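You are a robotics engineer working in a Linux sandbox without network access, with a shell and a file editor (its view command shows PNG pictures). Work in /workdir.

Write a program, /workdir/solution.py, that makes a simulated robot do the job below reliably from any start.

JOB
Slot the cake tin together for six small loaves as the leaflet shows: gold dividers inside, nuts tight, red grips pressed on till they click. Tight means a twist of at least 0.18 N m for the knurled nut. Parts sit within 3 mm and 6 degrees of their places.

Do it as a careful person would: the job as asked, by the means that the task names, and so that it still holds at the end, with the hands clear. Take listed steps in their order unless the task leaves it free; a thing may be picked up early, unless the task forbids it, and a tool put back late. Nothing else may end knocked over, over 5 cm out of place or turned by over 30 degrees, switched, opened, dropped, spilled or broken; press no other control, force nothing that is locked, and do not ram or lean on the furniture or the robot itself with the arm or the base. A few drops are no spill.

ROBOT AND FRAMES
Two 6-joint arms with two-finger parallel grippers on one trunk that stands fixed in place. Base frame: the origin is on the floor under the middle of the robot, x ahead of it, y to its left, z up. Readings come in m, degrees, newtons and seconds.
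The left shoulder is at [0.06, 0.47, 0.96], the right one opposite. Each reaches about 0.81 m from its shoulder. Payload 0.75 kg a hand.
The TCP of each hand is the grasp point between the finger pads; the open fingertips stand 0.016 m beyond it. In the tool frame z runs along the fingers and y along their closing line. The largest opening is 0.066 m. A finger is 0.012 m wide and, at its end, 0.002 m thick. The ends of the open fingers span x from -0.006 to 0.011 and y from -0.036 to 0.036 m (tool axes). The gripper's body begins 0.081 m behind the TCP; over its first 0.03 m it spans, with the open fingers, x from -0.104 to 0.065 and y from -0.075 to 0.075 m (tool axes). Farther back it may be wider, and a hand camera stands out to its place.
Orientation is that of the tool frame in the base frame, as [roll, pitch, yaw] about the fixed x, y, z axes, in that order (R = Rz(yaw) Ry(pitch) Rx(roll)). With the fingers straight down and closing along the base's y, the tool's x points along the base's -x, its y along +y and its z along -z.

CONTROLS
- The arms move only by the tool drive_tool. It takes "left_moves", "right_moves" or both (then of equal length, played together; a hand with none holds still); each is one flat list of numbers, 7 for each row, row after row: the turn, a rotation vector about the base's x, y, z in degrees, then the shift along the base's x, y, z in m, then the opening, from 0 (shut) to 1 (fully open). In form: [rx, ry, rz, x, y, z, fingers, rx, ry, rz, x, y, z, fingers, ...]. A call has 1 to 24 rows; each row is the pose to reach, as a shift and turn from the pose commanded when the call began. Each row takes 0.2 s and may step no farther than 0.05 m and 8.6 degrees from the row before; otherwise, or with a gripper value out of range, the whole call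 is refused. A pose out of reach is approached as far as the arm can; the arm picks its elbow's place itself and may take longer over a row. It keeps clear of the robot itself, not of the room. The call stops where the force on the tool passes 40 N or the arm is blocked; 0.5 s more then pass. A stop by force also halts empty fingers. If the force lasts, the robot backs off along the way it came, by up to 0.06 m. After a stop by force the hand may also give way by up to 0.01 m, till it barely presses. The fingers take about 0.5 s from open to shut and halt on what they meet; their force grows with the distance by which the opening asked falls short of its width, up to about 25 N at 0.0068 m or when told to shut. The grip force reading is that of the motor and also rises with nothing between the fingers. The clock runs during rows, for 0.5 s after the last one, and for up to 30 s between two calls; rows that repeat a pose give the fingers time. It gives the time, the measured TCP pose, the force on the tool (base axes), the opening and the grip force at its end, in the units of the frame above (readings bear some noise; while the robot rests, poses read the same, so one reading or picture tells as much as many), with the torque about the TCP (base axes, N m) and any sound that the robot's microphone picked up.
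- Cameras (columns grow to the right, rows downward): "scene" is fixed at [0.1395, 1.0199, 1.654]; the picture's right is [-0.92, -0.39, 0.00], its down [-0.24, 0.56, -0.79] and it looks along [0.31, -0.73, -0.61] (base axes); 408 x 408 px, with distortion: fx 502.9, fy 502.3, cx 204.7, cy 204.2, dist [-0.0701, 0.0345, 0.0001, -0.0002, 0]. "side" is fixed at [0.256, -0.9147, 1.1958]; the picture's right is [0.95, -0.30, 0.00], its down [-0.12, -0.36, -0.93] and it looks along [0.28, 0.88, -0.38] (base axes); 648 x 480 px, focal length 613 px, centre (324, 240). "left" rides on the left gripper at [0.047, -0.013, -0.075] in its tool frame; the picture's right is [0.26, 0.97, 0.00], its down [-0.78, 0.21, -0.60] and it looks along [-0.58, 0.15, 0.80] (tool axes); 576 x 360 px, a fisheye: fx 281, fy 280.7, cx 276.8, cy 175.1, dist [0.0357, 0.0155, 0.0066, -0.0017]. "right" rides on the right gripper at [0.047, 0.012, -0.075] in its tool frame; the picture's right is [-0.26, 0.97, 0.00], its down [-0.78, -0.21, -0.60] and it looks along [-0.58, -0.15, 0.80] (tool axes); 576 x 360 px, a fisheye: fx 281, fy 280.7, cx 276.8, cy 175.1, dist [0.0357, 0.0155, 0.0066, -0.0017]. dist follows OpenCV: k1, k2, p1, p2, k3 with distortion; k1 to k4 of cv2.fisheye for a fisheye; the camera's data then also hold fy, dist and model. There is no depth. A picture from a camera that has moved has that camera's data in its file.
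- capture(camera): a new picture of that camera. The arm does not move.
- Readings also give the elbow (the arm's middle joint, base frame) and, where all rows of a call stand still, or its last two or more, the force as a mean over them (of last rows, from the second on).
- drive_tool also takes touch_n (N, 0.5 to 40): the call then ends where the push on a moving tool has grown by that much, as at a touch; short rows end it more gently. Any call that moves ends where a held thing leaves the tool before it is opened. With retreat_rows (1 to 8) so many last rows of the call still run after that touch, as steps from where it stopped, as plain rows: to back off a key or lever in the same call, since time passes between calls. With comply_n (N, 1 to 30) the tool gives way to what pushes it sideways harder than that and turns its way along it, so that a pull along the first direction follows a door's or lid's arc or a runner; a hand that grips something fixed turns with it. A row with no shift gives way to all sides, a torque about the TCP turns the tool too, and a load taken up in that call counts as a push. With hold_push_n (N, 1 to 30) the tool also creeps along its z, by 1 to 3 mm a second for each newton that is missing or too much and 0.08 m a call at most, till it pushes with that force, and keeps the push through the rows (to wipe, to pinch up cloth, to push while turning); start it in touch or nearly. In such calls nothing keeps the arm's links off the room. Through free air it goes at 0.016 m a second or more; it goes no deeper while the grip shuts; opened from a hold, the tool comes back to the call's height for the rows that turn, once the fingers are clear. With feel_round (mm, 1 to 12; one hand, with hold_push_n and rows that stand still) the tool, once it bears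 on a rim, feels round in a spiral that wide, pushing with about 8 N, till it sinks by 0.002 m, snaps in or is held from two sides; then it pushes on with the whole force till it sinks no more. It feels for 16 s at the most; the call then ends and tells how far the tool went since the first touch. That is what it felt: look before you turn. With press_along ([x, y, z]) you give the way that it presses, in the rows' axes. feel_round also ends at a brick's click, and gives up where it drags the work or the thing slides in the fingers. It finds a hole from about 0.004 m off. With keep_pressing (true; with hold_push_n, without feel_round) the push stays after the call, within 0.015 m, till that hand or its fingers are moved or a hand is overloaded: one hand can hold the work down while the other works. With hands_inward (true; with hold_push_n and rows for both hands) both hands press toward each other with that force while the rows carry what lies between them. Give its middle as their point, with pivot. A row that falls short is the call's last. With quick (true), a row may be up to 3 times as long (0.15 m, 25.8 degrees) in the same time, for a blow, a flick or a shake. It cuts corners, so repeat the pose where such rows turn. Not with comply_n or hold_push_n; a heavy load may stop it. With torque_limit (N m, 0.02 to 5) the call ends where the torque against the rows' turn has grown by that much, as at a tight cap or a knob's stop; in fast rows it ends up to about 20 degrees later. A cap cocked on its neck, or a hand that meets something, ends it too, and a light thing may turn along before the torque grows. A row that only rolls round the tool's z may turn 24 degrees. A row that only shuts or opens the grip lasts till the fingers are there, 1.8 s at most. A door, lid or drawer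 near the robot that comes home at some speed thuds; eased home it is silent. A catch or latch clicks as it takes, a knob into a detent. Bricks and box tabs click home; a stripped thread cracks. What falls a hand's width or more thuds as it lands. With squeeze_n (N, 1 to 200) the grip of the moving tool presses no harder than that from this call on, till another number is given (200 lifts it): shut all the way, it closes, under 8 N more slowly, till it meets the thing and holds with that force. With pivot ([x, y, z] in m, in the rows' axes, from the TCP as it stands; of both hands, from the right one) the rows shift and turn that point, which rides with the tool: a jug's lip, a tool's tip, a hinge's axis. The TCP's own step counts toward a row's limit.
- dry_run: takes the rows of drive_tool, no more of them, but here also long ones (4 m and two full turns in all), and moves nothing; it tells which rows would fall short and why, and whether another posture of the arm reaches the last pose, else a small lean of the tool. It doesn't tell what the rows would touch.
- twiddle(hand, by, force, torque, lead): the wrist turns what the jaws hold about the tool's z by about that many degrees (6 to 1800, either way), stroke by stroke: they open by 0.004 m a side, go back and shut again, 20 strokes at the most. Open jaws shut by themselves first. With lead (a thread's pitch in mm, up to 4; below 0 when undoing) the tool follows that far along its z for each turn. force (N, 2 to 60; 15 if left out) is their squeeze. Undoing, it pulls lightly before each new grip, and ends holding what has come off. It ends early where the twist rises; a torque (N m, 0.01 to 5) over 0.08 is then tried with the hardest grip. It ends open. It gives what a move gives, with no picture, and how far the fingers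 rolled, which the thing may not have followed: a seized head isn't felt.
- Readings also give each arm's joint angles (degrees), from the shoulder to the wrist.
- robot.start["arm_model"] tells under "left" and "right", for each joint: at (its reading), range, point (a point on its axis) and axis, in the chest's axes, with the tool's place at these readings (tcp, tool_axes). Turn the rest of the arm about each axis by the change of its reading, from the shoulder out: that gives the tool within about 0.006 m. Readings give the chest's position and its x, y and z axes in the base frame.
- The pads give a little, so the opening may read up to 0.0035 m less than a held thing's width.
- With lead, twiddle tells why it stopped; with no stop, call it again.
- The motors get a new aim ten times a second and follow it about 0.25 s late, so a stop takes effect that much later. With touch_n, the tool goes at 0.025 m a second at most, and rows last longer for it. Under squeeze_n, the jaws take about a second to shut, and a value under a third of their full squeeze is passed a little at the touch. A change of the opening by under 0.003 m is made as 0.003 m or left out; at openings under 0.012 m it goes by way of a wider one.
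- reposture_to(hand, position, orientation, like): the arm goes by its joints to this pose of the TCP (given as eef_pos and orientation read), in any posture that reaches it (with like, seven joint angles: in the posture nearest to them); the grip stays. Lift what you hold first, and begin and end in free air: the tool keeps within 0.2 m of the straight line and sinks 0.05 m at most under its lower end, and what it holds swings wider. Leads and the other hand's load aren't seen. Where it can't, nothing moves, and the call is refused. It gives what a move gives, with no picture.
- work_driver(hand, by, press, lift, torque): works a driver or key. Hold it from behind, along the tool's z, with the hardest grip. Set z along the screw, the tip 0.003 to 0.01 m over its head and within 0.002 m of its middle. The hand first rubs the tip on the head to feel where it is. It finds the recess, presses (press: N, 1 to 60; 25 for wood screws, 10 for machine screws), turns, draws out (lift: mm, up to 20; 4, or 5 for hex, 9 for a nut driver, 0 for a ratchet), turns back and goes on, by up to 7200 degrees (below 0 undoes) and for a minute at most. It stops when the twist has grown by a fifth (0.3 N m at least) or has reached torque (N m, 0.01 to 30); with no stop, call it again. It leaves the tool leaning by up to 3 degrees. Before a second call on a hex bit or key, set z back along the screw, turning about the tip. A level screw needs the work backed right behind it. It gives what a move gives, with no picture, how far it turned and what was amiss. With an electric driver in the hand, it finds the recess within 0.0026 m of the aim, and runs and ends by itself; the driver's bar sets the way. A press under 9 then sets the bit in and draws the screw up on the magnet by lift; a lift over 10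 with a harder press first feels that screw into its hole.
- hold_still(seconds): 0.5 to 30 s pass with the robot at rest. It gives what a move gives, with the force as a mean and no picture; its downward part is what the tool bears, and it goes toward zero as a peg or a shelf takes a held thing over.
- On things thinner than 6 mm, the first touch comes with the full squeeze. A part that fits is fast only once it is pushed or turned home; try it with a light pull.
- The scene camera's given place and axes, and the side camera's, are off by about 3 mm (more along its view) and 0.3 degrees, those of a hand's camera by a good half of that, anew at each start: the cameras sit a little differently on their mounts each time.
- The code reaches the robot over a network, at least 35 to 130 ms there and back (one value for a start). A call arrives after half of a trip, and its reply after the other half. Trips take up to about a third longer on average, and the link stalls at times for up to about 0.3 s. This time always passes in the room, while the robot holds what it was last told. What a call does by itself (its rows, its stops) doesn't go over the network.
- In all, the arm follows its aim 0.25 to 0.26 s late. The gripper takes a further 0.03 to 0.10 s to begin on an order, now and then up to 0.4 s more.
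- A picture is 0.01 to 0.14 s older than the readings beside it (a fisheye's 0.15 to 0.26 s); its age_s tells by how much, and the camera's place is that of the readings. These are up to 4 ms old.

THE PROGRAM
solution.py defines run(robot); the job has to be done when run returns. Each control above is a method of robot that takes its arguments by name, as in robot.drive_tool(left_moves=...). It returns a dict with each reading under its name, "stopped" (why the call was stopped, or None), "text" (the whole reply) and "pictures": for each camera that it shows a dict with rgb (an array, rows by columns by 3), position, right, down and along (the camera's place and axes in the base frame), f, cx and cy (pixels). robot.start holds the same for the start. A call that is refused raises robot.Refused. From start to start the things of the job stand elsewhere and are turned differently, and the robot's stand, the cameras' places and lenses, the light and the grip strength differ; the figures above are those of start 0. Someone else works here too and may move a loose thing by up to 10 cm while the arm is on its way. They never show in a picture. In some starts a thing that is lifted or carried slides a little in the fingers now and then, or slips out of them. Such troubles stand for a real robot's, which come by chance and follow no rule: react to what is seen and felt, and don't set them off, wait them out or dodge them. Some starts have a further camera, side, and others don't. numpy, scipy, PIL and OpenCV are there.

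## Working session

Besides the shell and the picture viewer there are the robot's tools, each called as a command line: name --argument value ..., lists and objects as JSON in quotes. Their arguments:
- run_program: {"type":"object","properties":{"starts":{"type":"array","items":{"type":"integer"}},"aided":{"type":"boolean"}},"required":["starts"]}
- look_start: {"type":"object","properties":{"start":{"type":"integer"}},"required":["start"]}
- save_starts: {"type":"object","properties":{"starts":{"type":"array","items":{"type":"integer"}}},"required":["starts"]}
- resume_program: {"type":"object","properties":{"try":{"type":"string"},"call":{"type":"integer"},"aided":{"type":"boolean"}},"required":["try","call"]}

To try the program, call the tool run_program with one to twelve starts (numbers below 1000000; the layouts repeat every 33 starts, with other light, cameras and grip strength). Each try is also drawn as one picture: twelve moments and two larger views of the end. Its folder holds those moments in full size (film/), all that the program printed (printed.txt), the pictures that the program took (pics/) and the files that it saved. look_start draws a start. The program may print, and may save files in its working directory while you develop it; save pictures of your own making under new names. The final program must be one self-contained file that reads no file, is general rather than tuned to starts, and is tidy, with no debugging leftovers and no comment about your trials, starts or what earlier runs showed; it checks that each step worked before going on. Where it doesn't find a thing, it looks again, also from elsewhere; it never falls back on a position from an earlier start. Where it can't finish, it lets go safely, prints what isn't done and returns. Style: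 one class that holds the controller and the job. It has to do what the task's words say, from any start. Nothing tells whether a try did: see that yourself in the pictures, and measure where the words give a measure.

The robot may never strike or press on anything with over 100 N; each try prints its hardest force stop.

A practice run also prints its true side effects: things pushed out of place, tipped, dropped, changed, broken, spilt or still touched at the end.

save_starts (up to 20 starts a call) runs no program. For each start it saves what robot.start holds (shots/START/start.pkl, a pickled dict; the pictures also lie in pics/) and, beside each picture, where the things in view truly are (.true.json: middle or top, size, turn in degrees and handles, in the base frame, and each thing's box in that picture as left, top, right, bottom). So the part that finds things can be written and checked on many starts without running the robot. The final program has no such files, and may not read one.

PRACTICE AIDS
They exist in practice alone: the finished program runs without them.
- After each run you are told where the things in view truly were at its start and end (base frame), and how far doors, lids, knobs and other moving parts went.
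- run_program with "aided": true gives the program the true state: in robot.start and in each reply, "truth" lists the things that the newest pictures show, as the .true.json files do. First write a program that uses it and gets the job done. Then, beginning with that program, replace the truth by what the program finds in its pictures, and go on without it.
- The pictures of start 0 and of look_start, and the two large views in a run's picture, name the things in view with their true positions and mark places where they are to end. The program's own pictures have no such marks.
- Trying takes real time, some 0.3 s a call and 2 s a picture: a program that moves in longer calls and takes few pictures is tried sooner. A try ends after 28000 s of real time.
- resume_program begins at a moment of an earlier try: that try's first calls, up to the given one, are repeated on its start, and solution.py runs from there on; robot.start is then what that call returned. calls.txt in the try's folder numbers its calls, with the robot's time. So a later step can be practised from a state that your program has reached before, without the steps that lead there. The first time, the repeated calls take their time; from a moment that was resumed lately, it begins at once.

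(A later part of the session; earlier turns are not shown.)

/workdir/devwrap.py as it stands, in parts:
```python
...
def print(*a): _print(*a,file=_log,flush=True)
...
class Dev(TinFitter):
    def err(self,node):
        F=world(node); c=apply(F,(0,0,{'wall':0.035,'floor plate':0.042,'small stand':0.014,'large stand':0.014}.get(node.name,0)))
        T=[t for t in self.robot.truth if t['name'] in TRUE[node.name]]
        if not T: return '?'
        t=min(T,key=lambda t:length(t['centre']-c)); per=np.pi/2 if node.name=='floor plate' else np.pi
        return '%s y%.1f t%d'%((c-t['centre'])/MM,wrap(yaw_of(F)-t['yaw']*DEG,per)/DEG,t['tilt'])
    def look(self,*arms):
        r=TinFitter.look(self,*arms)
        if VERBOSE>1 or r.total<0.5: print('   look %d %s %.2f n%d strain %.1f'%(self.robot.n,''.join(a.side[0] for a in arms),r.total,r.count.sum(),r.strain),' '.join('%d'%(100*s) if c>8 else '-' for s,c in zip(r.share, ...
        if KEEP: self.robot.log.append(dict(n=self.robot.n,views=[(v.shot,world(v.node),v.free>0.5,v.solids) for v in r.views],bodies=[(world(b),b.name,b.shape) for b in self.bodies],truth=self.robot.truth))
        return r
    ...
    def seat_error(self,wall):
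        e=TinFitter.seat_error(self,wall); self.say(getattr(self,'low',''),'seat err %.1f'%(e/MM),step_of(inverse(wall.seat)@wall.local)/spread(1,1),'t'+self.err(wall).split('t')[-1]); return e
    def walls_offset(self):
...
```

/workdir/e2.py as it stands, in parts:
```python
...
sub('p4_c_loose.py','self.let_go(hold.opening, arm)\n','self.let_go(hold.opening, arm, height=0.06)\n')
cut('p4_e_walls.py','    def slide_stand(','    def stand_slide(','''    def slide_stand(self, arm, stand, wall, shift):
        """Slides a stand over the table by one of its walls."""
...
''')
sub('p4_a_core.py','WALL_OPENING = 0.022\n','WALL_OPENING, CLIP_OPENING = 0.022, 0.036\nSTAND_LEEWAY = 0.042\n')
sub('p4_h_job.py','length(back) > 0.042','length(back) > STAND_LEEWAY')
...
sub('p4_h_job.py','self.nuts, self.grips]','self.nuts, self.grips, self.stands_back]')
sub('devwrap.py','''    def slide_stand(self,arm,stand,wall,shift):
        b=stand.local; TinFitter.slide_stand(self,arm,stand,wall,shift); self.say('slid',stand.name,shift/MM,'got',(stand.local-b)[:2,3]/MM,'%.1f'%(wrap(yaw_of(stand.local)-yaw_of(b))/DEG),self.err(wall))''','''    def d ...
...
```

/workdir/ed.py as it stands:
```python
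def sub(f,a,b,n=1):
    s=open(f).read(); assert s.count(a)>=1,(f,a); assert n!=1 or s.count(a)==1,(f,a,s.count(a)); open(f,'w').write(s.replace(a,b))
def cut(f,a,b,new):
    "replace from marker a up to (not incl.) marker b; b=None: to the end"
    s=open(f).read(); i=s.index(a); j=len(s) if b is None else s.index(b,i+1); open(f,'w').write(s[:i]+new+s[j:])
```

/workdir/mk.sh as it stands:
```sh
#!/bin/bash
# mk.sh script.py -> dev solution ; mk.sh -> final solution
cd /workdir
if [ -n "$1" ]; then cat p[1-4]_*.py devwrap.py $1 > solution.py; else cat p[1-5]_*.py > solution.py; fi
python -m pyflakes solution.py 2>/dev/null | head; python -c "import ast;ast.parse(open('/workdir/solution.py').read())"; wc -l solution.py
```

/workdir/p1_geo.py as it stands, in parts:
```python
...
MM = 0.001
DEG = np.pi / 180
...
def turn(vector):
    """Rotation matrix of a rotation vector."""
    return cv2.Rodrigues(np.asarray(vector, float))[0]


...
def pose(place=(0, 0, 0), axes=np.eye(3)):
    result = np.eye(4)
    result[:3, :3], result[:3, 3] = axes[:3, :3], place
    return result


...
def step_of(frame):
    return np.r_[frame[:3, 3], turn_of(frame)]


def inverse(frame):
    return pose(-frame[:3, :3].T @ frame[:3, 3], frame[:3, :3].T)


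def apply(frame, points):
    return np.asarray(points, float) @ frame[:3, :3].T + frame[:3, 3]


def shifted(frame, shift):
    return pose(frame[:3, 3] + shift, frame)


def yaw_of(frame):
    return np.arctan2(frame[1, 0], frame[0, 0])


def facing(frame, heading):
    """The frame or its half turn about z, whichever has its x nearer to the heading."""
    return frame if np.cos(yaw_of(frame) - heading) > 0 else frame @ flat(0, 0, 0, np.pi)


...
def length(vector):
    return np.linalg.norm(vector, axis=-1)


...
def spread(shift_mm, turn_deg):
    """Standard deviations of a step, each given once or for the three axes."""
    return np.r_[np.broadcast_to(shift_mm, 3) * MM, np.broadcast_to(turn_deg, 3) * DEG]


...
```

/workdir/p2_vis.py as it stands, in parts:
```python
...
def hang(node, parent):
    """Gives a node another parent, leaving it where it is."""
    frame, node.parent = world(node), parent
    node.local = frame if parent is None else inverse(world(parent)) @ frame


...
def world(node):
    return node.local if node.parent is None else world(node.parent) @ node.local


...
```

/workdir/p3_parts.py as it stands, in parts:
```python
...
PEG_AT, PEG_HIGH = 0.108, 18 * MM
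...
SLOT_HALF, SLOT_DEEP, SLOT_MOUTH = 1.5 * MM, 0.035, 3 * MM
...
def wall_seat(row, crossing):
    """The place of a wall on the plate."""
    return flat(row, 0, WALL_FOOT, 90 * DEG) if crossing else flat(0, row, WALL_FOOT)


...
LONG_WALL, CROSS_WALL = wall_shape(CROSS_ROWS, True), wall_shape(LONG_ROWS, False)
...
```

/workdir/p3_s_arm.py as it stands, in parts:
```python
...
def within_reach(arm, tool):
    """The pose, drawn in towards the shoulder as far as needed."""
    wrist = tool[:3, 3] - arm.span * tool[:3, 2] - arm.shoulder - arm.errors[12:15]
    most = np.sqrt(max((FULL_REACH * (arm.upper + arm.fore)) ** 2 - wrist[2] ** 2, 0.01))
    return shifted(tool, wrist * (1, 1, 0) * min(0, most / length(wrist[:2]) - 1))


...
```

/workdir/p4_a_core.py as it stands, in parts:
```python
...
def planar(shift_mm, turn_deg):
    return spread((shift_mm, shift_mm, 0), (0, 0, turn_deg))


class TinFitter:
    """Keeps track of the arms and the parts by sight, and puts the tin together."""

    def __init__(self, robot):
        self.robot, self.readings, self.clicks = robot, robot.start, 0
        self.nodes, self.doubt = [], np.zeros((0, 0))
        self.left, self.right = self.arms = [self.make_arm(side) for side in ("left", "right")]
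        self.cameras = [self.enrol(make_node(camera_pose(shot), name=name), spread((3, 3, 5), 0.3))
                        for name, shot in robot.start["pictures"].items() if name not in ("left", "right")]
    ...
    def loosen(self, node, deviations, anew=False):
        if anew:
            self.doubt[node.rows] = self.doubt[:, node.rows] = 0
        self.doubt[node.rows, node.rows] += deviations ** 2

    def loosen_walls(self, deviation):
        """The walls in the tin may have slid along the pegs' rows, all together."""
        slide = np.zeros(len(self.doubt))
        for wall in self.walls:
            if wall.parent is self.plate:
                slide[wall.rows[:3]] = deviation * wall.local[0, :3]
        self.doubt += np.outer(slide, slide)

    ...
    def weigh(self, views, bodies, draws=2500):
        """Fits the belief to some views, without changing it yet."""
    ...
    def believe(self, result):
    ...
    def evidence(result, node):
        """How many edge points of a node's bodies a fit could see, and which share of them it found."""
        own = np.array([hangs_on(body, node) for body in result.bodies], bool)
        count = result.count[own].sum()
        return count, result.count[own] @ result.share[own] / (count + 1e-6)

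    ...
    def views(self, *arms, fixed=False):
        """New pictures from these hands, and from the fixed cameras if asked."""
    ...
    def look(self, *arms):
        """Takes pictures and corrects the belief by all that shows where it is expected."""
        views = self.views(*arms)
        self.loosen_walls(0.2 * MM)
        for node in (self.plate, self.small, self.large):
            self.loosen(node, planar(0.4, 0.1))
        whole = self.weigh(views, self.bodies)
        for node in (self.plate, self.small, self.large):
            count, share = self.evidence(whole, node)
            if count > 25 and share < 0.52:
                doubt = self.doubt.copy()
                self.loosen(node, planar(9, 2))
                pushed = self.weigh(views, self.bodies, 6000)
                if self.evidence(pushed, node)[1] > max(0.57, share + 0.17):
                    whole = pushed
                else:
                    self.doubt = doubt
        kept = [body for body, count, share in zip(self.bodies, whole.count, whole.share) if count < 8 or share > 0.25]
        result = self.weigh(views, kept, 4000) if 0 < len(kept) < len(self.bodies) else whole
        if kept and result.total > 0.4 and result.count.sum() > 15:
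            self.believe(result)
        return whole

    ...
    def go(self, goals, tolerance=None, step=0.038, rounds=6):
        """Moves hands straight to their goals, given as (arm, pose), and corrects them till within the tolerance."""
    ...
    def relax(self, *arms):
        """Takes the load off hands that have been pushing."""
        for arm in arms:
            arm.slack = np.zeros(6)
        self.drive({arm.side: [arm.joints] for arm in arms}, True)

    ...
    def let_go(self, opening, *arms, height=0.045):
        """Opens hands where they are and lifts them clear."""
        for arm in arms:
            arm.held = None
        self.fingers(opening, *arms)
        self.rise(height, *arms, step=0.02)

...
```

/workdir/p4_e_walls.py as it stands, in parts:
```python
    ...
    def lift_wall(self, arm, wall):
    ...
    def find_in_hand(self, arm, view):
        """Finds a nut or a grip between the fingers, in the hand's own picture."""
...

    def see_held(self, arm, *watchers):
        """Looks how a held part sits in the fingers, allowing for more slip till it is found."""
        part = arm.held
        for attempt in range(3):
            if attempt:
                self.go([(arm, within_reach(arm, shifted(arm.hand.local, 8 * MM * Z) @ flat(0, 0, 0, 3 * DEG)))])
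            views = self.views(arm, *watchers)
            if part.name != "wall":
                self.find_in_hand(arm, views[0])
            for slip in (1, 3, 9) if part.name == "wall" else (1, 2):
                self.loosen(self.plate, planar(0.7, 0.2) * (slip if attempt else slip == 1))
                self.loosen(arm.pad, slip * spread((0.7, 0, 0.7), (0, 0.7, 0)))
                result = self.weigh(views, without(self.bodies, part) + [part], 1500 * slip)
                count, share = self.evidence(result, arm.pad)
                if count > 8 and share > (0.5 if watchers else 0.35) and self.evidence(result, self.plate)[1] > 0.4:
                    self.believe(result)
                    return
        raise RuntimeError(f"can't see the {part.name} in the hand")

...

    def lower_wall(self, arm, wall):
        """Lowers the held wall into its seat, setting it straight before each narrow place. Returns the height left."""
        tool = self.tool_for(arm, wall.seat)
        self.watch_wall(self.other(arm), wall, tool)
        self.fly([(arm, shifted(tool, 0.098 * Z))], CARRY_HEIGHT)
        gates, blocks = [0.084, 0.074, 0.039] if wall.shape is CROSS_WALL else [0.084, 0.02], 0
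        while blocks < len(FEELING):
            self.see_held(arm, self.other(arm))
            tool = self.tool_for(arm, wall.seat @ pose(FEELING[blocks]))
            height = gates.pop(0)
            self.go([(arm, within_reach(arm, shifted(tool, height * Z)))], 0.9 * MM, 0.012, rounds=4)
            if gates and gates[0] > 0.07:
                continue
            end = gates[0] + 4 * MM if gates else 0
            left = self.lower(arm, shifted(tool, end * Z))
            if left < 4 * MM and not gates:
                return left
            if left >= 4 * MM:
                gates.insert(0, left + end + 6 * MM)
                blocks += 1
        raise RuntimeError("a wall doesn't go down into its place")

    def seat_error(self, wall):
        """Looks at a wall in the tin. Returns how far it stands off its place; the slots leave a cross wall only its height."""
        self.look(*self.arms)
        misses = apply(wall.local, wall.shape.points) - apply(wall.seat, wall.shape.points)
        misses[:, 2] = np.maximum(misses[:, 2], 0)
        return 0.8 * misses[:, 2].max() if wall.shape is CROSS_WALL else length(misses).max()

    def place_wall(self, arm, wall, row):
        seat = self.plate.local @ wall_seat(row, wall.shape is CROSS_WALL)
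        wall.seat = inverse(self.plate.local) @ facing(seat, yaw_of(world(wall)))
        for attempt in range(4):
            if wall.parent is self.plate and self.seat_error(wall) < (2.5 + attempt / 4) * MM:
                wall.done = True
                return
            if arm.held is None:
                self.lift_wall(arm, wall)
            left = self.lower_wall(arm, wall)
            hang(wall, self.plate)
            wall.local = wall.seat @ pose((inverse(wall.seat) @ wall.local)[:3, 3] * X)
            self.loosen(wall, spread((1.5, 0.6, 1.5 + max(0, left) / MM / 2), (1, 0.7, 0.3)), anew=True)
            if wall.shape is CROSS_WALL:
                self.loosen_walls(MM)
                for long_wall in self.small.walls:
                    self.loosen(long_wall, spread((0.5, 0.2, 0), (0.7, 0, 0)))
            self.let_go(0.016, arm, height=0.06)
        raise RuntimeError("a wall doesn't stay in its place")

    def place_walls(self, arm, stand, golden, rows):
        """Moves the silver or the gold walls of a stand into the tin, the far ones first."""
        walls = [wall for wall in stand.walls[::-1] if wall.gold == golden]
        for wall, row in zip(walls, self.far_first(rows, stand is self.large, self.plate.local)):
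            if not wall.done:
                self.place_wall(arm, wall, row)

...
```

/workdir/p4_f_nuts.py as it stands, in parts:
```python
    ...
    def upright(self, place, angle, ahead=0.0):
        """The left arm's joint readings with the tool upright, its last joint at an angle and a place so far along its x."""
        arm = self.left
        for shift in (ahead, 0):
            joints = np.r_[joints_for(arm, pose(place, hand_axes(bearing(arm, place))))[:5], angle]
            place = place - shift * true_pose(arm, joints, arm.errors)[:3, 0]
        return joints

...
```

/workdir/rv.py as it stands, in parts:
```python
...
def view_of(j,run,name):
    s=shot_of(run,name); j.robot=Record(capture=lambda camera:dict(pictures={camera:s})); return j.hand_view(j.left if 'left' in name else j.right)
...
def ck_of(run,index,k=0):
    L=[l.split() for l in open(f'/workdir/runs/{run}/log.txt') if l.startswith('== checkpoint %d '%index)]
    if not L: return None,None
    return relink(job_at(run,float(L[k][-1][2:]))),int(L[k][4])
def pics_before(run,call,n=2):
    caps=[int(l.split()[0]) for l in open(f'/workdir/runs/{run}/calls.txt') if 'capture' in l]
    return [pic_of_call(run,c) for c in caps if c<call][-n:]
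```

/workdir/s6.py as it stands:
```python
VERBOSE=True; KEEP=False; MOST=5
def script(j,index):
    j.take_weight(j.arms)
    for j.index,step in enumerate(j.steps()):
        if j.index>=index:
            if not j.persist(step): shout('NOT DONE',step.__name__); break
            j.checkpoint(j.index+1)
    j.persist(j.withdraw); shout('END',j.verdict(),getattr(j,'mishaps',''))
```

View /workdir/v/a.png

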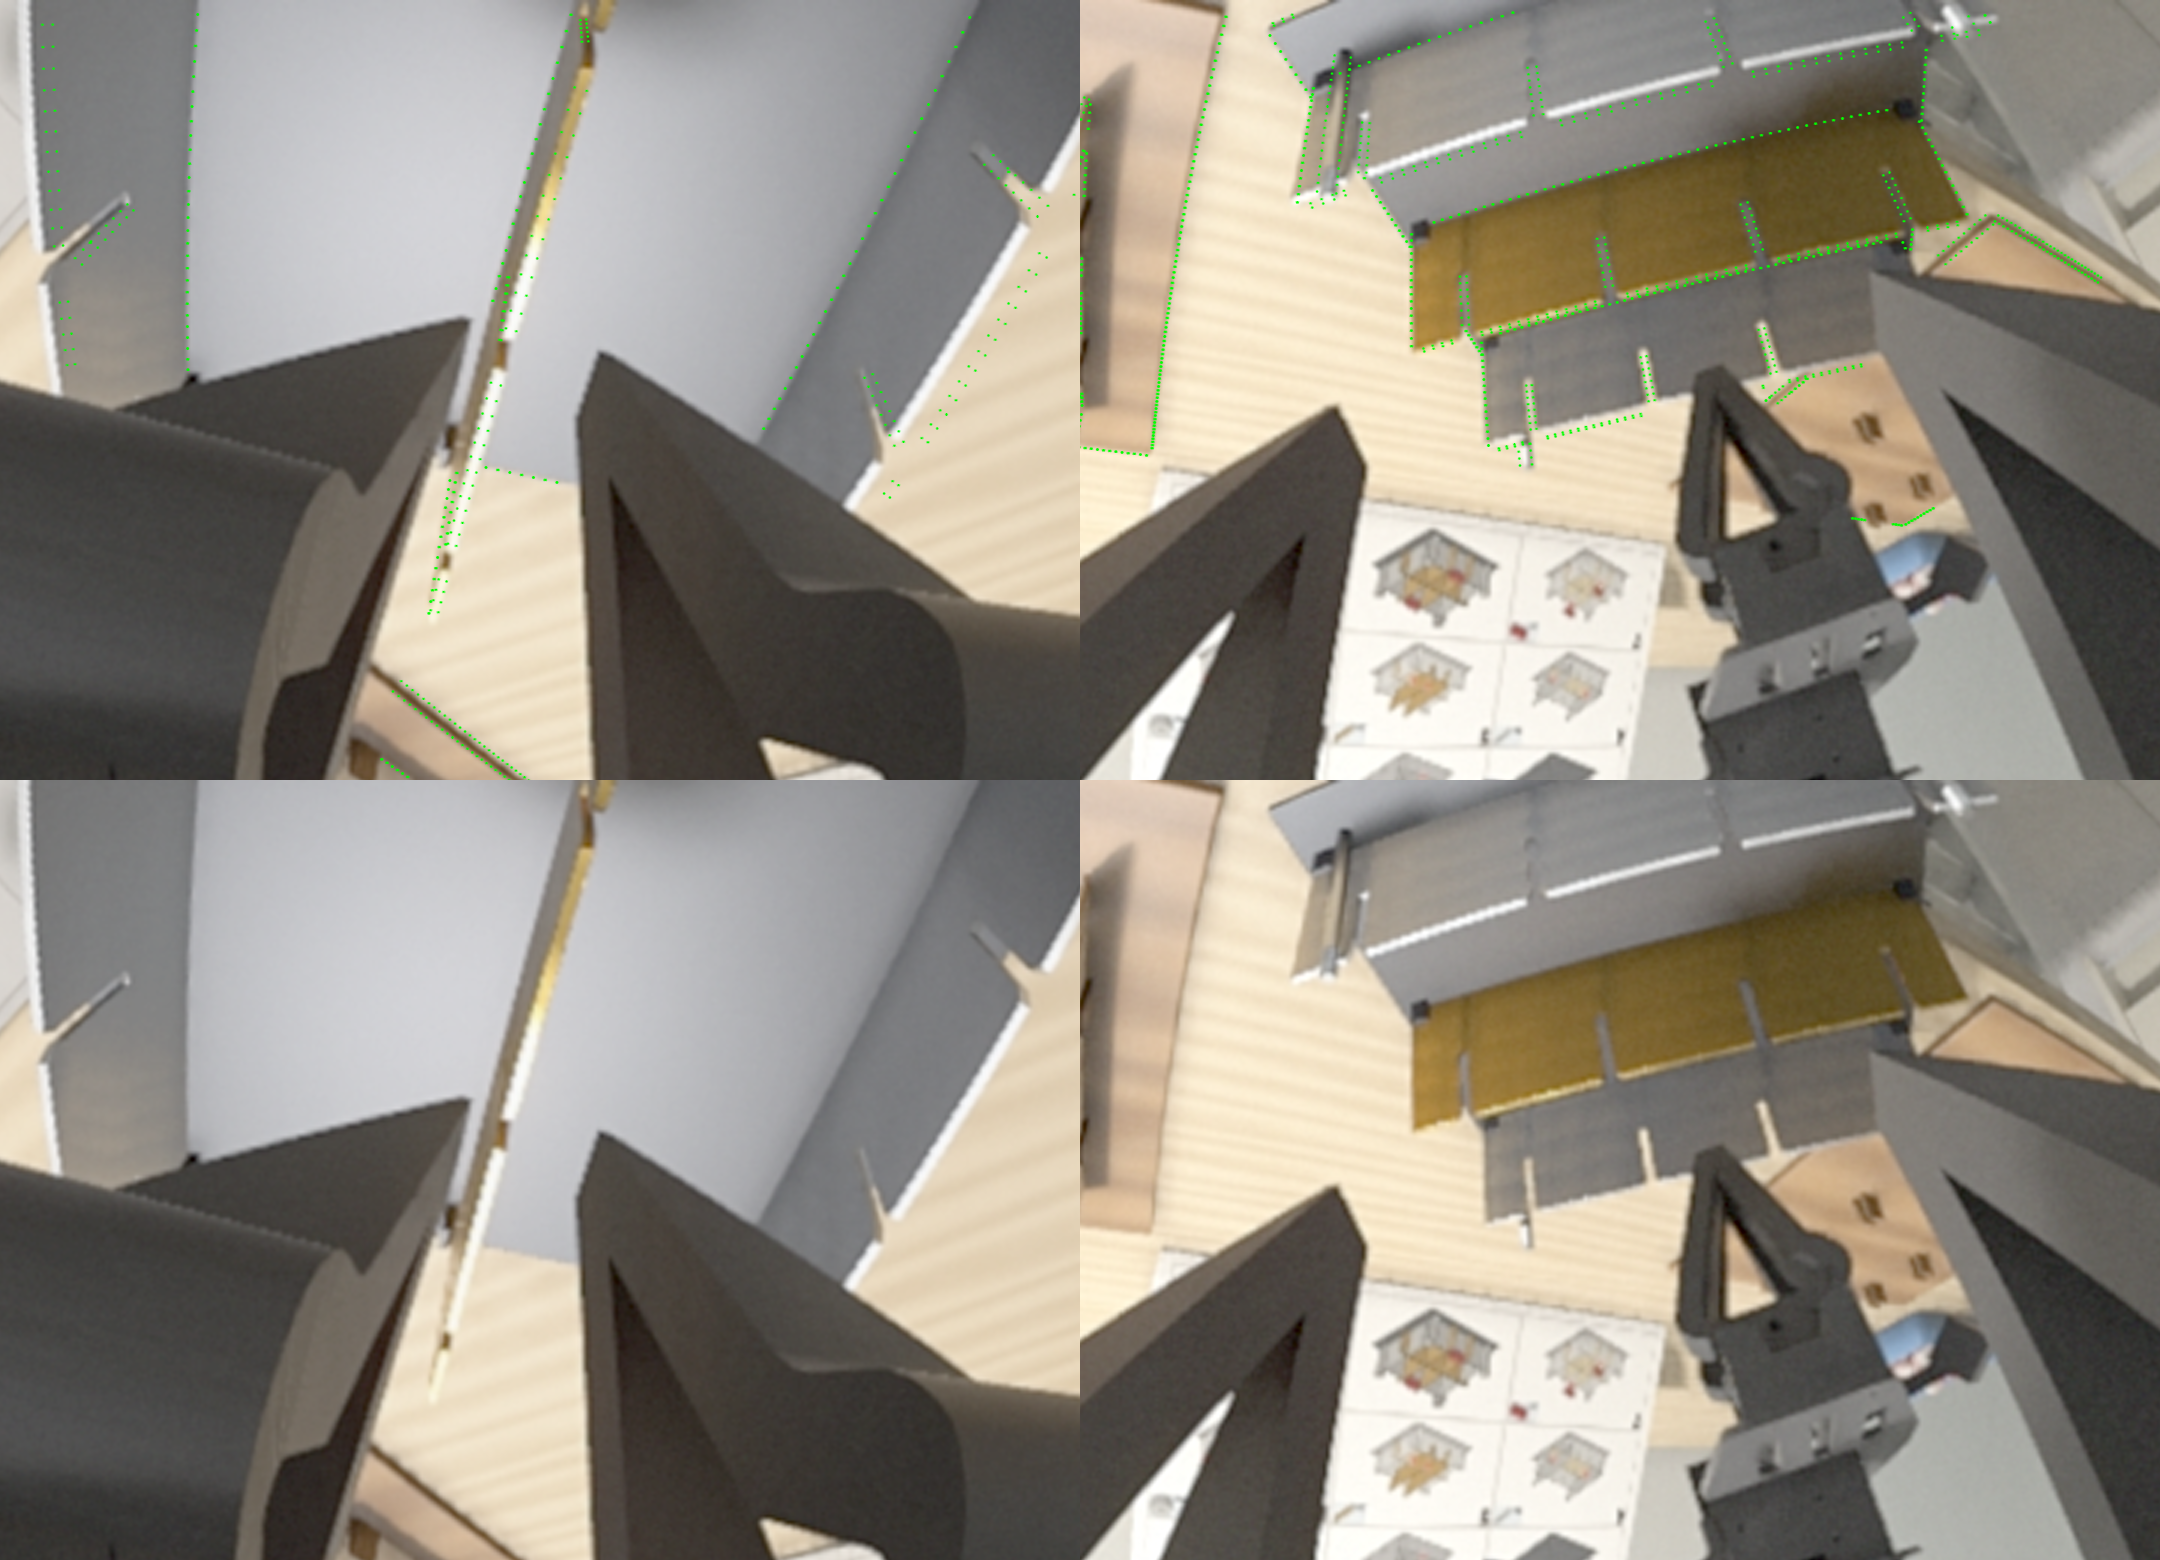

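```bash
cd /workdir && python - <<'EOF'
from ed import *
sub('p4_a_core.py','''        views = self.views(*arms)
        self.loosen_walls(0.2 * MM)
        for node in (self.plate, self.small, self.large):
            self.loosen(node, planar(0.4, 0.1))
''','''        views = self.views(*arms)
        self.loosen_walls(0.2 * MM)
        for node in (self.plate, self.small, self.large):
            self.loosen(node, planar(0.4, 0.1))
        self.see_leans(views)
''')
sub('p4_e_walls.py','''    def see_held(self, arm, *watchers):''','''    def loose_walls(self):
        """The long walls that stand between their pegs with no cross wall to hold them upright."""
        locked = any(wall.parent is self.plate for wall in self.large.walls)
        return [wall for wall in self.small.walls if wall.parent is self.plate and not locked]

    def see_leans(self, views):
        """Finds how the loose walls lean, as they may tip against their pegs at any time."""
        for wall in self.loose_walls():
            doubt = np.sqrt(np.diag(self.doubt)[wall.rows])
            doubt[3] = 4 * DEG
            wall.local = wall.local @ pose(0, turn(-lean_of(wall) / 2 * X))
            self.loosen(wall, doubt, anew=True)
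            result = self.weigh(views, [wall], 2000)
            if result.count.sum() > 8 and result.total > 0.45:
                wall.local = wall.local @ pose(0, turn((result.gain @ result.state)[wall.rows[3]] * X))
                doubt[3] = DEG
            self.loosen(wall, doubt, anew=True)

    def see_held(self, arm, *watchers):''')
sub('p4_e_walls.py','''                self.find_in_hand(arm, views[0])
''','''                self.find_in_hand(arm, views[0])
            self.see_leans(views)
''')
sub('p4_a_core.py','''class TinFitter:''','''def lean_of(wall):
    """The angle by which a wall is tipped about its foot."""
    return np.arcsin(wall.local[2, 1])


class TinFitter:''')
EOF
grep -n "^def pose" -A12 p1_geo.py; grep -n "^def nudge" -A8 p1_geo.py
cat > t20.py <<'EOF'
from rv import *
np.set_printoptions(precision=1,suppress=True,linewidth=200)
for run in sorted(os.path.basename(r) for r in glob.glob('runs/04[35]_start*')):
  for index in (4,):
    j,call=ck_of(run,index)
    if j is None: continue
    wall=[w for w in j.small.walls if w.gold==(index==4)][0]
    names=pics_before(run,call); j.left.gap=0.016; j.right.gap=0.066
    V=[view_of(j,run,n) for n in names]; V=[view_of(j,run,n) for n in names]
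    line=[l for l in open(f'runs/{run}/log.txt') if 'seat err' in l and int(l.split('#')[1].split()[0])<=call][-1]
    t=time.time(); j.loosen(j.plate,planar(0.4,0.1))
    r0=j.weigh(V,j.bodies); 
    wall.local=wall.seat.copy(); j.loosen(wall,spread((2,2,1.5),(3,0.7,0.8)),anew=True)
    j.see_leans(V); L=np.array([lean_of(w) for w in j.small.walls])/DEG
    r=j.weigh(V,j.bodies); j.believe(r)
    feet=apply(inverse(wall.seat)@wall.local,np.array([(-PEG_AT,0,0.008),(PEG_AT,0,0.008)]))[:,1]/MM
    print(run[4:],line.split()[-1],L,np.array([lean_of(w) for w in j.small.walls])/DEG,'feet',feet,'tin %.2f -> %.2f'%(j.evidence(r0,j.plate)[1],j.evidence(r,j.plate)[1]),100*np.array([j.evidence(r,w)[1] for w in j.small.walls]),'%.1fs'%(time.time()-t))
EOF
python t20.py
```

```text
31:def pose(place=(0, 0, 0), axes=np.eye(3)):
32-    result = np.eye(4)
33-    result[:3, :3], result[:3, 3] = axes[:3, :3], place
34-    return result
35-
36-
37-def flat(x, y, z, yaw=0.0):
38-    return pose((x, y, z), turn(yaw * Z))
39-
40-
41-def nudge(step):
42-    """Pose of a small step: three shifts, then three turns."""
43-    return pose(step[:3], turn(step[3:]))
41:def nudge(step):
42-    """Pose of a small step: three shifts, then three turns."""
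43-    return pose(step[:3], turn(step[3:]))
44-
45-
46-def step_of(frame):
47-    return np.r_[frame[:3, 3], turn_of(frame)]
48-
49-
start1 t0 [0.  0.4 0.2] [0.1 0.5 0.2] feet [-0.2 -0.4] tin 0.83 -> 0.83 [83.8 85.3 88.1] 1.9s
start12 t0 [0.1 0.2 0.1] [0.2 0.2 0.1] feet [ 0.5 -0. ] tin 0.84 -> 0.84 [84.4 84.6 87. ] 1.8s
start13 t0 [0.  0.2 0.1] [0.2 0.2 0.2] feet [-0.3  0. ] tin 0.83 -> 0.83 [82.1 83.7 90.7] 1.7s
start29 t0 [0.1 0.2 5.5] [0.1 0.2 5.6] feet [-0.1 -0.5] tin 0.75 -> 0.84 [87.2 87.6 83.2] 1.5s
start3 t0 [ 0.2  0.1 -3.9] [ 0.1  0.1 -3.9] feet [-0.1 -0.2] tin 0.84 -> 0.86 [85.4 87.1 89.1] 1.5s
start7 t0 [2.6 0.3 2.3] [2.6 0.3 2.6] feet [0.2 0.2] tin 0.75 -> 0.79 [77.6 81.7 79.9] 1.8s
start35 t0 [ 4.3 -1.6  0.1] [ 4.3 -1.7 -0. ] feet [-0.4  0.2] tin 0.80 -> 0.80 [79.1 77.2 90.6] 2.1s
start37 t0 [0.1 0.3 0.3] [0.1 0.2 0.2] feet [-0.1 -0.5] tin 0.85 -> 0.85 [86.9 86.2 88.1] 1.8s
start38 t6 [2.  4.7 1.8] [2.1 5.9 1.8] feet [0.3 0.1] tin 0.74 -> 0.80 [75.8 86.6 80.7] 2.0s
start41 t0 [0.1 0.2 0.1] [0.2 0.2 0.1] feet [-0.2 -0.1] tin 0.84 -> 0.85 [86.5 87.5 88.4] 1.5s
start42 t0 [-0.   0.3  0.3] [-0.   0.4  0.3] feet [-0.1 -0. ] tin 0.83 -> 0.83 [81.7 85.3 87.6] 1.6s
start49 t0 [0.2 4.1 1.8] [0.1 0.4 2. ] feet [-2.4 -2.4] tin 0.62 -> 0.71 [69.3 79.4 67.4] 1.7s
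start52 t0 [0.1 0.2 0.1] [0.3 0.2 0.2] feet [-0.  0.] tin 0.83 -> 0.84 [85.6 85.2 87.4] 1.6s
start55 t0 [ 0.2 -0.1 -3.6] [ 0.1 -0.1 -3.6] feet [-1. -1.] tin 0.83 -> 0.85 [87.2 85.  90. ] 2.0s
start61 t0 [0.3 0.4 0.1] [0.4 0.3 0.1] feet [ 0.3 -0.6] tin 0.78 -> 0.83 [82.1 86.3 87.9] 1.5s
start64 t0 [ 0.2  0.  -0.1] [ 0.1  0.  -0.2] feet [ 0.2 -0.6] tin 0.83 -> 0.83 [84.1 84.6 88.4] 1.4s
```

```bash
cd /workdir && python - <<'EOF'
from ed import *
cut('p4_e_walls.py','    def seat_error(self, wall):','    def place_walls(self, arm','''    def seat_error(self, wall):
        """Looks at a wall in the tin. Returns how far its foot is off its place; slots leave a cross wall only its height."""
        self.look(*self.arms)
        feet = np.array([(-PEG_AT, 0, PEG_HIGH / 2), (PEG_AT, 0, PEG_HIGH / 2)])
        misses = apply(wall.local, feet) - apply(wall.seat, feet)
        misses[:, 2] = np.maximum(misses[:, 2], 0)
        return length(misses * ((0, 0, 0.8) if wall.shape is CROSS_WALL else (1, 1.2, 1))).max()

    def place_wall(self, arm, wall, row):
        crossing = wall.shape is CROSS_WALL
        wall.seat = inverse(self.plate.local) @ facing(self.plate.local @ wall_seat(row, crossing), yaw_of(world(wall)))
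        for attempt in range(4):
            if wall.parent is self.plate and self.seat_error(wall) < (2.5 + attempt / 4) * MM:
                wall.done = True
                return
            if arm.held is None:
                self.lift_wall(arm, wall)
            left = self.lower_wall(arm, wall)
            for standing in self.loose_walls() if crossing else []:
                standing.local = standing.local @ pose(0, turn(-lean_of(standing) * X))
            hang(wall, self.plate)
            wall.local = wall.seat @ pose((inverse(wall.seat) @ wall.local)[:3, 3] * X)
            high = 1.5 + max(0, left) / MM / 2
            self.loosen(wall, spread((1.5, 0.6, high), (1, 0.7, 0.3)) if crossing else spread((2, 2, high), (1, 0.7, 0.8)), True)
            if crossing:
                self.loosen_walls(MM)
                for long_wall in self.small.walls:
                    self.loosen(long_wall, spread((0.5, 0.2, 0), (0.7, 0, 0)))
            self.relax(arm)
            self.let_go(0.016, arm, height=0.06)
        raise RuntimeError("a wall doesn't stay in its place")

''')
sub('p4_e_walls.py','''            self.go([(arm, within_reach(arm, shifted(tool, height * Z)))], 0.9 * MM, 0.012, rounds=4)
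''','''            aside = self.slots_aside() if wall.shape is CROSS_WALL else 0
            self.go([(arm, within_reach(arm, shifted(tool, height * Z + aside)))], 0.9 * MM, 0.012, rounds=4)
''')
sub('p4_e_walls.py','''    def lower_wall(self, arm, wall):''','''    def slots_aside(self):
        """How far the loose walls lean over at the roots of their slots, where a cross wall meets them."""
        shifts = [SLOT_DEEP * wall.local[1, 2] for wall in self.loose_walls()] or [0]
        return (max(shifts) + min(shifts)) / 2 * self.plate.local[:3, 1]

    def lower_wall(self, arm, wall):''')
sub('devwrap.py',"""step_of(inverse(wall.seat)@wall.local)/spread(1,1),'t'+self.err(wall).split('t')[-1]); return e""","""step_of(inverse(wall.seat)@wall.local)/spread(1,1),'t'+self.err(wall).split('t')[-1],np.array([lean_of(w) for w in self.loose_walls()])/DEG); return e""")
EOF
cat p4_f_nuts.py; cat p4_c_loose.py
```

```text
    # ---- nuts

    def stud_tool(self, frame, corner, above=0.0):
        """The upright tool pose that holds a nut so far above the beginning of a stud's thread."""
        place = apply(frame @ corner.seat, (THREAD + above + NUT_HOLD) * Z)
        return pose(place, hand_axes(bearing(self.left, place)))

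    def stud_strain(self, frame, corner):
        """How awkward it is to work at a stud; beyond the table's edge, a push on it would tip the tin."""
        tool = self.stud_tool(frame, corner, 0.015)
        return max(effort(self.left, tool), 1 + (self.front - 0.06 - tool[0, 3]) / 0.04)

    def choose_nut_hold(self, nut):
        holds = [hold for hold in self.part_holds(nut, (0,)) if nut.flat and hold.raised < MM]
        for hold in holds:
            hold.tool = pose(world(nut)[:3, 3] + (NUT_HOLD - 2 * MM) * Z - MM * hold.tool[:3, 0], hold.tool)
        return min(holds, key=lambda hold: hold.cost, default=None)

    def steady(self, tools):
        """Has the right hand hold the tin by a corner, well clear of these poses of the left hand."""
        arm = self.right
        for _ in range(3):
            start, choices = self.plate.local, []
            for track in self.corner_tracks(arm, [start, start]):
                gap = min(hands_gap(shifted(track.tools[0], rise * Z), tools).min() for rise in (0, 0.06))
                if gap > 0.012:
                    choices.append((track.cost - 4 * apart(track.tools[0], tools[0])[0] + 0.01 / gap, track))
            if not choices:
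                break
            track = min(choices, key=lambda choice: choice[0])[1]
            # So light a squeeze would slip before it could undo a nut.
            track.squeeze = 8 if track.width > NUT_RADIUS else track.squeeze
            if self.pinch_corners([(arm, track)]):
                return
        raise RuntimeError("can't hold the tin still")

    def upright(self, place, angle, ahead=0.0):
        """The left arm's joint readings with the tool upright, its last joint at an angle and a place so far along its x."""
        arm = self.left
        for shift in (ahead, 0):
            joints = np.r_[joints_for(arm, pose(place, hand_axes(bearing(arm, place))))[:5], angle]
            place = place - shift * true_pose(arm, joints, arm.errors)[:3, 0]
        return joints

    def roll(self, joints, fast, **options):
        """Turns the left hand's last joint, which shakes the other joints' play out. Fast rows may do nothing but roll."""
        arm = self.left
        last = self.aim_for(arm, joints, 0)
        count = int(abs(last - arm.aim)[5] / ((23 if fast else 7) * DEG)) + 2
        aims = np.linspace(np.r_[last[:5], arm.aim[5]], last, count) if fast else np.linspace(arm.aim, last, count)[1:]
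        reply = self.send({arm.side: [*aims, last]}, True, **options)
        arm.slack[:5] = 0
        return reply

    def set_nut(self, corner):
        """Sets the held nut on a stud, trying ever farther around where that is seen. True once the thread holds it."""
        arm, nut = self.left, self.left.held
        for attempt in range(-1, 12):
            self.see_held(arm)
            stud = apply(self.plate.local @ corner.seat, THREAD * Z)
            aside = turn((bearing(arm, stud) + np.pi + 2.4 * (attempt - 1)) * Z) @ X * 0.7 * MM * max(attempt, 0) ** 0.5
            tool = shifted(arm.hand.local, stud + aside - world(nut)[:3, 3])
            tool = pose(tool[:3, 3], turn(np.cross(tool[:3, 2], -Z)) @ tool[:3, :3])
            self.go([(arm, shifted(tool, (14 if attempt < 0 else 7) * MM * Z))], 0.7 * MM, 0.012)
            if attempt >= 0 and abs(self.lower(arm, shifted(tool, -3 * MM * Z), 6 * MM) - 2.6 * MM) < 2.2 * MM:
                return self.start_nut()
        return False

    def start_nut(self):
        """Gives the nut that sits on its stud a first stroke. True if a light pull doesn't lift it off after that."""
        arm = self.left
        self.fingers(0, arm, squeeze=LIGHT_SQUEEZE)
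        self.roll(self.upright(arm.hand.local[:3, 3], STROKE), True, torque_limit=0.17)
        arm.ahead, before = 0, arm.hand.local
        self.drive({arm.side: self.route(arm, [shifted(before, 5 * MM * Z)])}, True)
        if arm.hand.local[2, 3] > before[2, 3] + 3 * MM:
            return False
        self.drive({arm.side: self.route(arm, [before])}, True)
        return True

    def regrip(self, nut, squeeze, ahead, above):
        """Lets go of a nut on its stud, turns the hand back, and takes the nut so far along and below the TCP."""
        arm = self.left

        def goal():
            return true_pose(arm, self.upright(world(nut)[:3, 3] + above * Z, -STROKE, ahead), arm.errors)

        if arm.opening == 0:
            place = apply(arm.hand.local, arm.ahead * X)
            self.loosen(self.plate, planar(0.5, 0.2) * length((place - world(nut)[:3, 3])[:2]) / MM)
            self.fingers(NUT_OPENING, arm)
            self.roll(self.upright(np.r_[place[:2], goal()[2, 3]], -STROKE, ahead), True)
            self.learn_lag(arm)
        for _ in range(3):
            self.loosen(self.plate, planar(1, 0.4))
            self.loosen(nut, spread((0, 0, 0.5), 0))
            self.confirm(self.plate, arm)
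            miss = np.abs(goal() - arm.hand.local)[:3, 3]
            if miss.max() > 7 * MM:
                arm.opening = NUT_OPENING
                self.rise(max(0, 0.03 + (goal() - arm.hand.local)[2, 3]), arm)
                self.fly([(arm, shifted(goal(), 0.03 * Z))])
                self.confirm(self.plate, arm)
                self.close_on([(arm, goal())], 2 * NUT_RADIUS, squeeze)
            else:
                if np.any(miss > MM * np.array([1.5, 1.5, 2])):
                    self.go([(arm, goal())], 1.2 * MM, rounds=3)
                self.fingers(0, arm, squeeze=squeeze)
            if abs(arm.gap - 0.025) < 4 * MM:
                arm.ahead = ahead
                return
            self.let_go(NUT_OPENING, arm)
            self.loosen(self.plate, planar(4, 2))
        self.fallen.append(nut)
        raise RuntimeError("can't get hold of a nut on its stud")

    def screw(self, nut, angle, fast=False, **options):
        """Turns the nut in the left hand about its stud, till the last joint is at an angle."""
        arm, before = self.left, self.left.joints[5]
        reply = self.roll(self.upright(arm.axis, angle, arm.ahead * (not fast)), fast, **options)
        height = nut.local[2, 3] - (arm.joints[5] - before) / (2 * np.pi) * PITCH
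        nut.local = pose((*nut.local[:2, 3], max(NUT_SEAT, height)))
        return reply

    def tighten(self, nut):
        """One slow stroke with the hardest grip, in small steps once the nut bites. Returns the twist that it has borne."""
        arm, last, most, free = self.left, 0, 0, False
        self.regrip(nut, 200, 2.2 * MM, NUT_HOLD)
        arm.axis = apply(arm.hand.local, arm.ahead * X)
        while most < TIGHT_TWIST and last > most - 0.08 and arm.aim[5] < STROKE - 3 * DEG:
            step = 84 if free else np.interp(last, (0.1, 0.2), (6.5, 2.5))
            reply = self.screw(nut, min(STROKE, (arm.aim - arm.bias)[5] + step * DEG), **{"torque_limit": 0.07} if free else {})
            twist = 0 if reply["stopped"] else reply["left_wrist_torque"][2] - WRIST_FRICTION
            last, most, free = twist, max(most, min(last + 0.02, twist)), twist < 0.06 and not reply["stopped"]
            if arm.gap < 0.021 or length((apply(arm.hand.local, arm.ahead * X) - arm.axis)[:2]) > 5 * MM:
                break
        return most

    def screw_down(self, nut):
        """Runs the nut down and tightens it. True once it sits on the walls and has borne the twist."""
        arm, twists = self.left, []
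        for _ in range(16):
            if nut.local[2, 3] > NUT_SEAT + 2 * MM:
                self.regrip(nut, LIGHT_SQUEEZE, 0.7 * MM, NUT_HOLD + MM)
                arm.axis = world(nut)[:3, 3] + (NUT_HOLD + MM) * Z
                self.screw(nut, STROKE, True, torque_limit=0.17)
            else:
                twists.append(self.tighten(nut))
                if max(twists) > TIGHT_TWIST or sum(twist > 0.85 * TIGHT_TWIST for twist in twists) > 2:
                    return True
        return False

    def fit_nut_on(self, corner):
        arm = self.left
        if corner.part is None:
            self.fetch("nut", self.choose_nut_hold)
        tool = self.stud_tool(self.plate.local, corner)
        self.steady(np.array([tool @ flat(0, 0, 0, angle * DEG) for angle in range(0, 360, 30)]))
        if corner.part is None:
            self.carry(arm, shifted(self.stud_tool(self.plate.local, corner) @ flat(0, 0, 0, -100 * DEG), 0.025 * Z))
            if not self.set_nut(corner):
                raise RuntimeError("a nut doesn't go on to its stud")
            self.install(arm.held, corner)
            arm.held = None
        else:
            arm.opening = NUT_OPENING
            self.fly([(arm, shifted(tool, 0.05 * Z))])
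        corner.done = self.screw_down(corner.part)
        self.relax(*self.arms)
        self.let_go(NUT_OPENING, *self.arms, height=0.06)
        self.loosen(self.plate, planar(2, 1))
        self.confirm(self.plate, *self.arms)
        if not corner.done:
            raise RuntimeError("a nut doesn't get tight")

    # ---- nuts and grips that lie loose

    def holds_at(self, arm, point, depth, opening, headings, leans, *unwanted):
        """The ways of pinching a point for which the hand has reach and room, each with its cost."""
        points, holds = self.obstacles(*unwanted), []
        points = points[length(points - point) < 0.28]
        for heading, lean in product(headings, leans):
            tool = pinch(point, hand_axes(heading, lean * DEG), depth)
            tips = apply(tool, list(product((8 * MM, -2.3 * MM), (-opening / 2, opening / 2), [TIP])))
            raised = max(0, *((TABLE + BOARD_THICK + 2 * MM - tip[2]) * (self.board_edge(tip)[0] < 2 * MM) for tip in tips))
            tool = shifted(tool, raised * Z)
            strain = effort(arm, tool)
            if strain <= 1:
                fingers, body = room(tool, opening, points, TABLE + BOARD_THICK)
                if fingers > 1.5 * MM and body > 5 * MM:
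                    swing = abs(wrap(heading - bearing(arm, point)))
                    cost = strain ** 2 + abs(lean) / 60 + swing / 4 + 3 * MM / fingers + 6 * MM / body + raised / (3 * MM)
                    holds.append(Record(tool=tool, lean=lean, opening=opening, raised=raised, cost=cost))
        return holds

    def part_holds(self, part, leans, by_ends=True):
        """The ways in which the left hand can take a loose nut or grip."""
        frame = world(part)
        place = frame[:3, 3]
        if part.name == "nut":
            width, depth = 2 * NUT_RADIUS, 4 * MM
            headings = np.arange(12) * 30 * DEG if part.flat else self.board_edge(place)[1] + np.array([0, np.pi])
        else:
            width, depth = 2 * GRIP_HALF[0 if by_ends else 1], 5 * MM
            headings = yaw_of(frame) + np.array([0, np.pi]) + by_ends * np.pi / 2
        holds = self.holds_at(self.left, place, depth, width + 0.014, headings, leans, part)
        for hold in holds:
            hold.width = width
        return holds

    def hover(self, tool):
        """A pose over this one of the left hand, from which its camera sees what the fingers point at."""
        way, points = tool[:3, 2] / tool[2, 2] if tool[2, 0] < 0 else Z, self.obstacles()
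        for height in (0.06, 0.08, 0.1, 0.12):
            over = within_reach(self.left, shifted(tool, height * way))
            if min(room(over, OPEN, points, TABLE)) > 0.012:
                break
        return over

    def part_near(self, name, place):
        return next((part for part in self.parts(name) if length(world(part)[:3, 3] - place) < 0.02), None)

    def look_again(self, part, tool):
        """Looks at a loose part from over a pose of the left hand, and searches if it has gone. Returns it if it is there."""
        arm, place = self.left, world(part)[:3, 3]
        arm.opening = OPEN
        self.fly([(arm, self.hover(tool))])
        self.loose = without(self.loose, part)
        self.note_loose(self.look(arm).views[0], place[:2] - 0.045, place[:2] + 0.045)
        if self.part_near(part.name, place) is None:
            self.search_loose(place)
        return self.part_near(part.name, place)

    def take(self, part, choose):
        """Takes a loose part with the hold that `choose` picks for it. Returns that hold, or None."""
        arm, hold = self.left, choose(part)
        for _ in range(3):
            part = hold and self.look_again(part, hold.tool)
            hold = part and choose(part)
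            if hold is None:
                return None
            if np.all(np.array(apart(arm.hand.local, self.hover(hold.tool))) < (0.022, 20 * DEG)):
                break
        else:
            self.fly([(arm, self.hover(hold.tool))])
        arm.opening = hold.opening
        if not self.close_on([(arm, hold.tool)], hold.width):
            self.let_go(hold.opening, arm, height=0.06)
            self.look_again(part, hold.tool)
            return None
        frame = inverse(arm.hand.local) @ world(part)
        self.hold(arm, part, shifted(frame, -frame[1, 3] * Y))
        part.shape = TAKEN_NUT if part.name == "nut" else part.shape
        self.rise(0.03, arm, step=0.015)
        return hold

    def free_spots(self, part):
        """Places on the small stand's board with the most room around them, and near the left arm."""
        others = [body for body in without(self.bodies + self.loose, part, self.small) if body is not self.left.held]
        points = np.vstack([apply(world(body), body.shape.points) for body in others])[:, :2]
        spots = apply(self.small.local, [(x, y, BOARD_THICK) for x in np.linspace(-0.105, 0.105, 8)
                                         for y in np.linspace(-0.13, -0.03, 5)])
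        merit = [min(length(points - spot[:2]).min(), 0.055) - 0.15 * max(length(spot - self.left.shoulder), 0.5)
                 for spot in spots]
        return spots[np.argsort(merit)[::-1][:6]]

    def puts(self, part, opening, leans):
        """The ways in which the left hand can set a nut or a grip down on a free spot."""
        height, depth = (0.011, 5 * MM) if part.name == "grip" else (NUT_HALF, 4 * MM)
        return [put for spot in self.free_spots(part) for put in self.holds_at(
            self.left, spot + height * Z, depth, opening, bearing(self.left, spot) + np.arange(-90, 91, 45) * DEG, leans, part)]

    def move_part(self, part):
        """Moves a loose part to a free spot on the board; a grip is also rolled towards standing on its slot."""
        leans = range(0, 49, 8) if part.name == "nut" else range(-36, 49, 6)

        def choose(seen):
            holds = self.part_holds(seen, leans)
            puts = self.puts(seen, holds[0].opening, leans) if holds else []
            pairs = [(hold.cost + put.cost + roll_cost(self.left, seen, put.tool @ inverse(hold.tool) @ world(seen)),
                      hold, put) for hold in holds for put in puts]
            if not pairs:
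                return None
            _, hold, hold.put = min(pairs, key=lambda pair: pair[0])
            return hold

        hold = self.take(part, choose)
        if hold is not None:
            self.set_down(self.left, hold.put.tool, hold.opening)
        return hold is not None

    def set_down(self, arm, tool, opening):
        """Sets the held nut or grip on the board, with the hand near this pose, and sees how it has come to lie."""
        part = arm.held
        low = apply(tool @ inverse(arm.hand.local) @ world(part), part.shape.points)[:, 2].min()
        tool = shifted(tool, (TABLE + BOARD_THICK + MM - low) * Z)
        self.carry(arm, shifted(tool, 0.024 * Z))
        self.lower(arm, tool)
        hang(part, self.small)
        self.let_go(opening, arm, height=0.06)
        self.fingers(OPEN, arm)
        self.look_again(part, tool)

    def fetch(self, name, choose):
        """Takes a nut or a grip in a way that `choose` accepts, after finding or moving one where that is needed."""
        for attempt in range(12):
            if not self.parts(name):
                self.search_loose()
            if not self.parts(name):
                raise RuntimeError(f"can't find another {name}")
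            parts = sorted(self.parts(name), key=lambda part: roll_cost(self.left, part, world(part)))
            ready = [(hold.cost, part) for part, hold in zip(parts, map(choose, parts)) if hold]
            if not ready:
                self.move_part(parts[attempt // 3 % len(parts)])
            elif hold := self.take(min(ready, key=lambda pair: pair[0])[1], choose):
                return hold
        raise RuntimeError(f"can't get hold of a {name}")

    def install(self, part, place):
        """Notes that a nut has been set on its stud, or a grip on its wall."""
        place.part, part.parent, self.loose = part, self.plate, without(self.loose, part)
        if part.name == "nut":
            part.local, deviations = shifted(place.seat, (THREAD - 0.7 * PITCH) * Z), spread((0.2, 0.2, 0.7), 0)
        else:
            part.local, deviations = place.seat, spread((2, 0.5, 2), (2, 2, 1))
        self.bodies.append(self.enrol(part, deviations))
```

```bash
cd /workdir && ./mk.sh s6.py && timeout 500 python sim.py 0 2>&1 | tail -5
```

```text
2837 solution.py
0 cpu24 t935 n691 move_nut h810 move_grip h810 roll91 slide_l37 turn15/15 slide_s50 l(-14,24,0.9) l(-14,32,0.5) slide_s17 l(1,32,0.4) r(-18,0,0.0) r(-18,0,0.0) r(-18,0,0.0) r(-18,0,0.0) h810 nut0.1 turn9/9 h810 nut0.1 turn15/17n h810 nut0.1 turn16/19n h810 nut0.1 h855 press(32,0.3) turn11/11nn move_grip h810 roll6 h810 press(32,0.3) {}
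```

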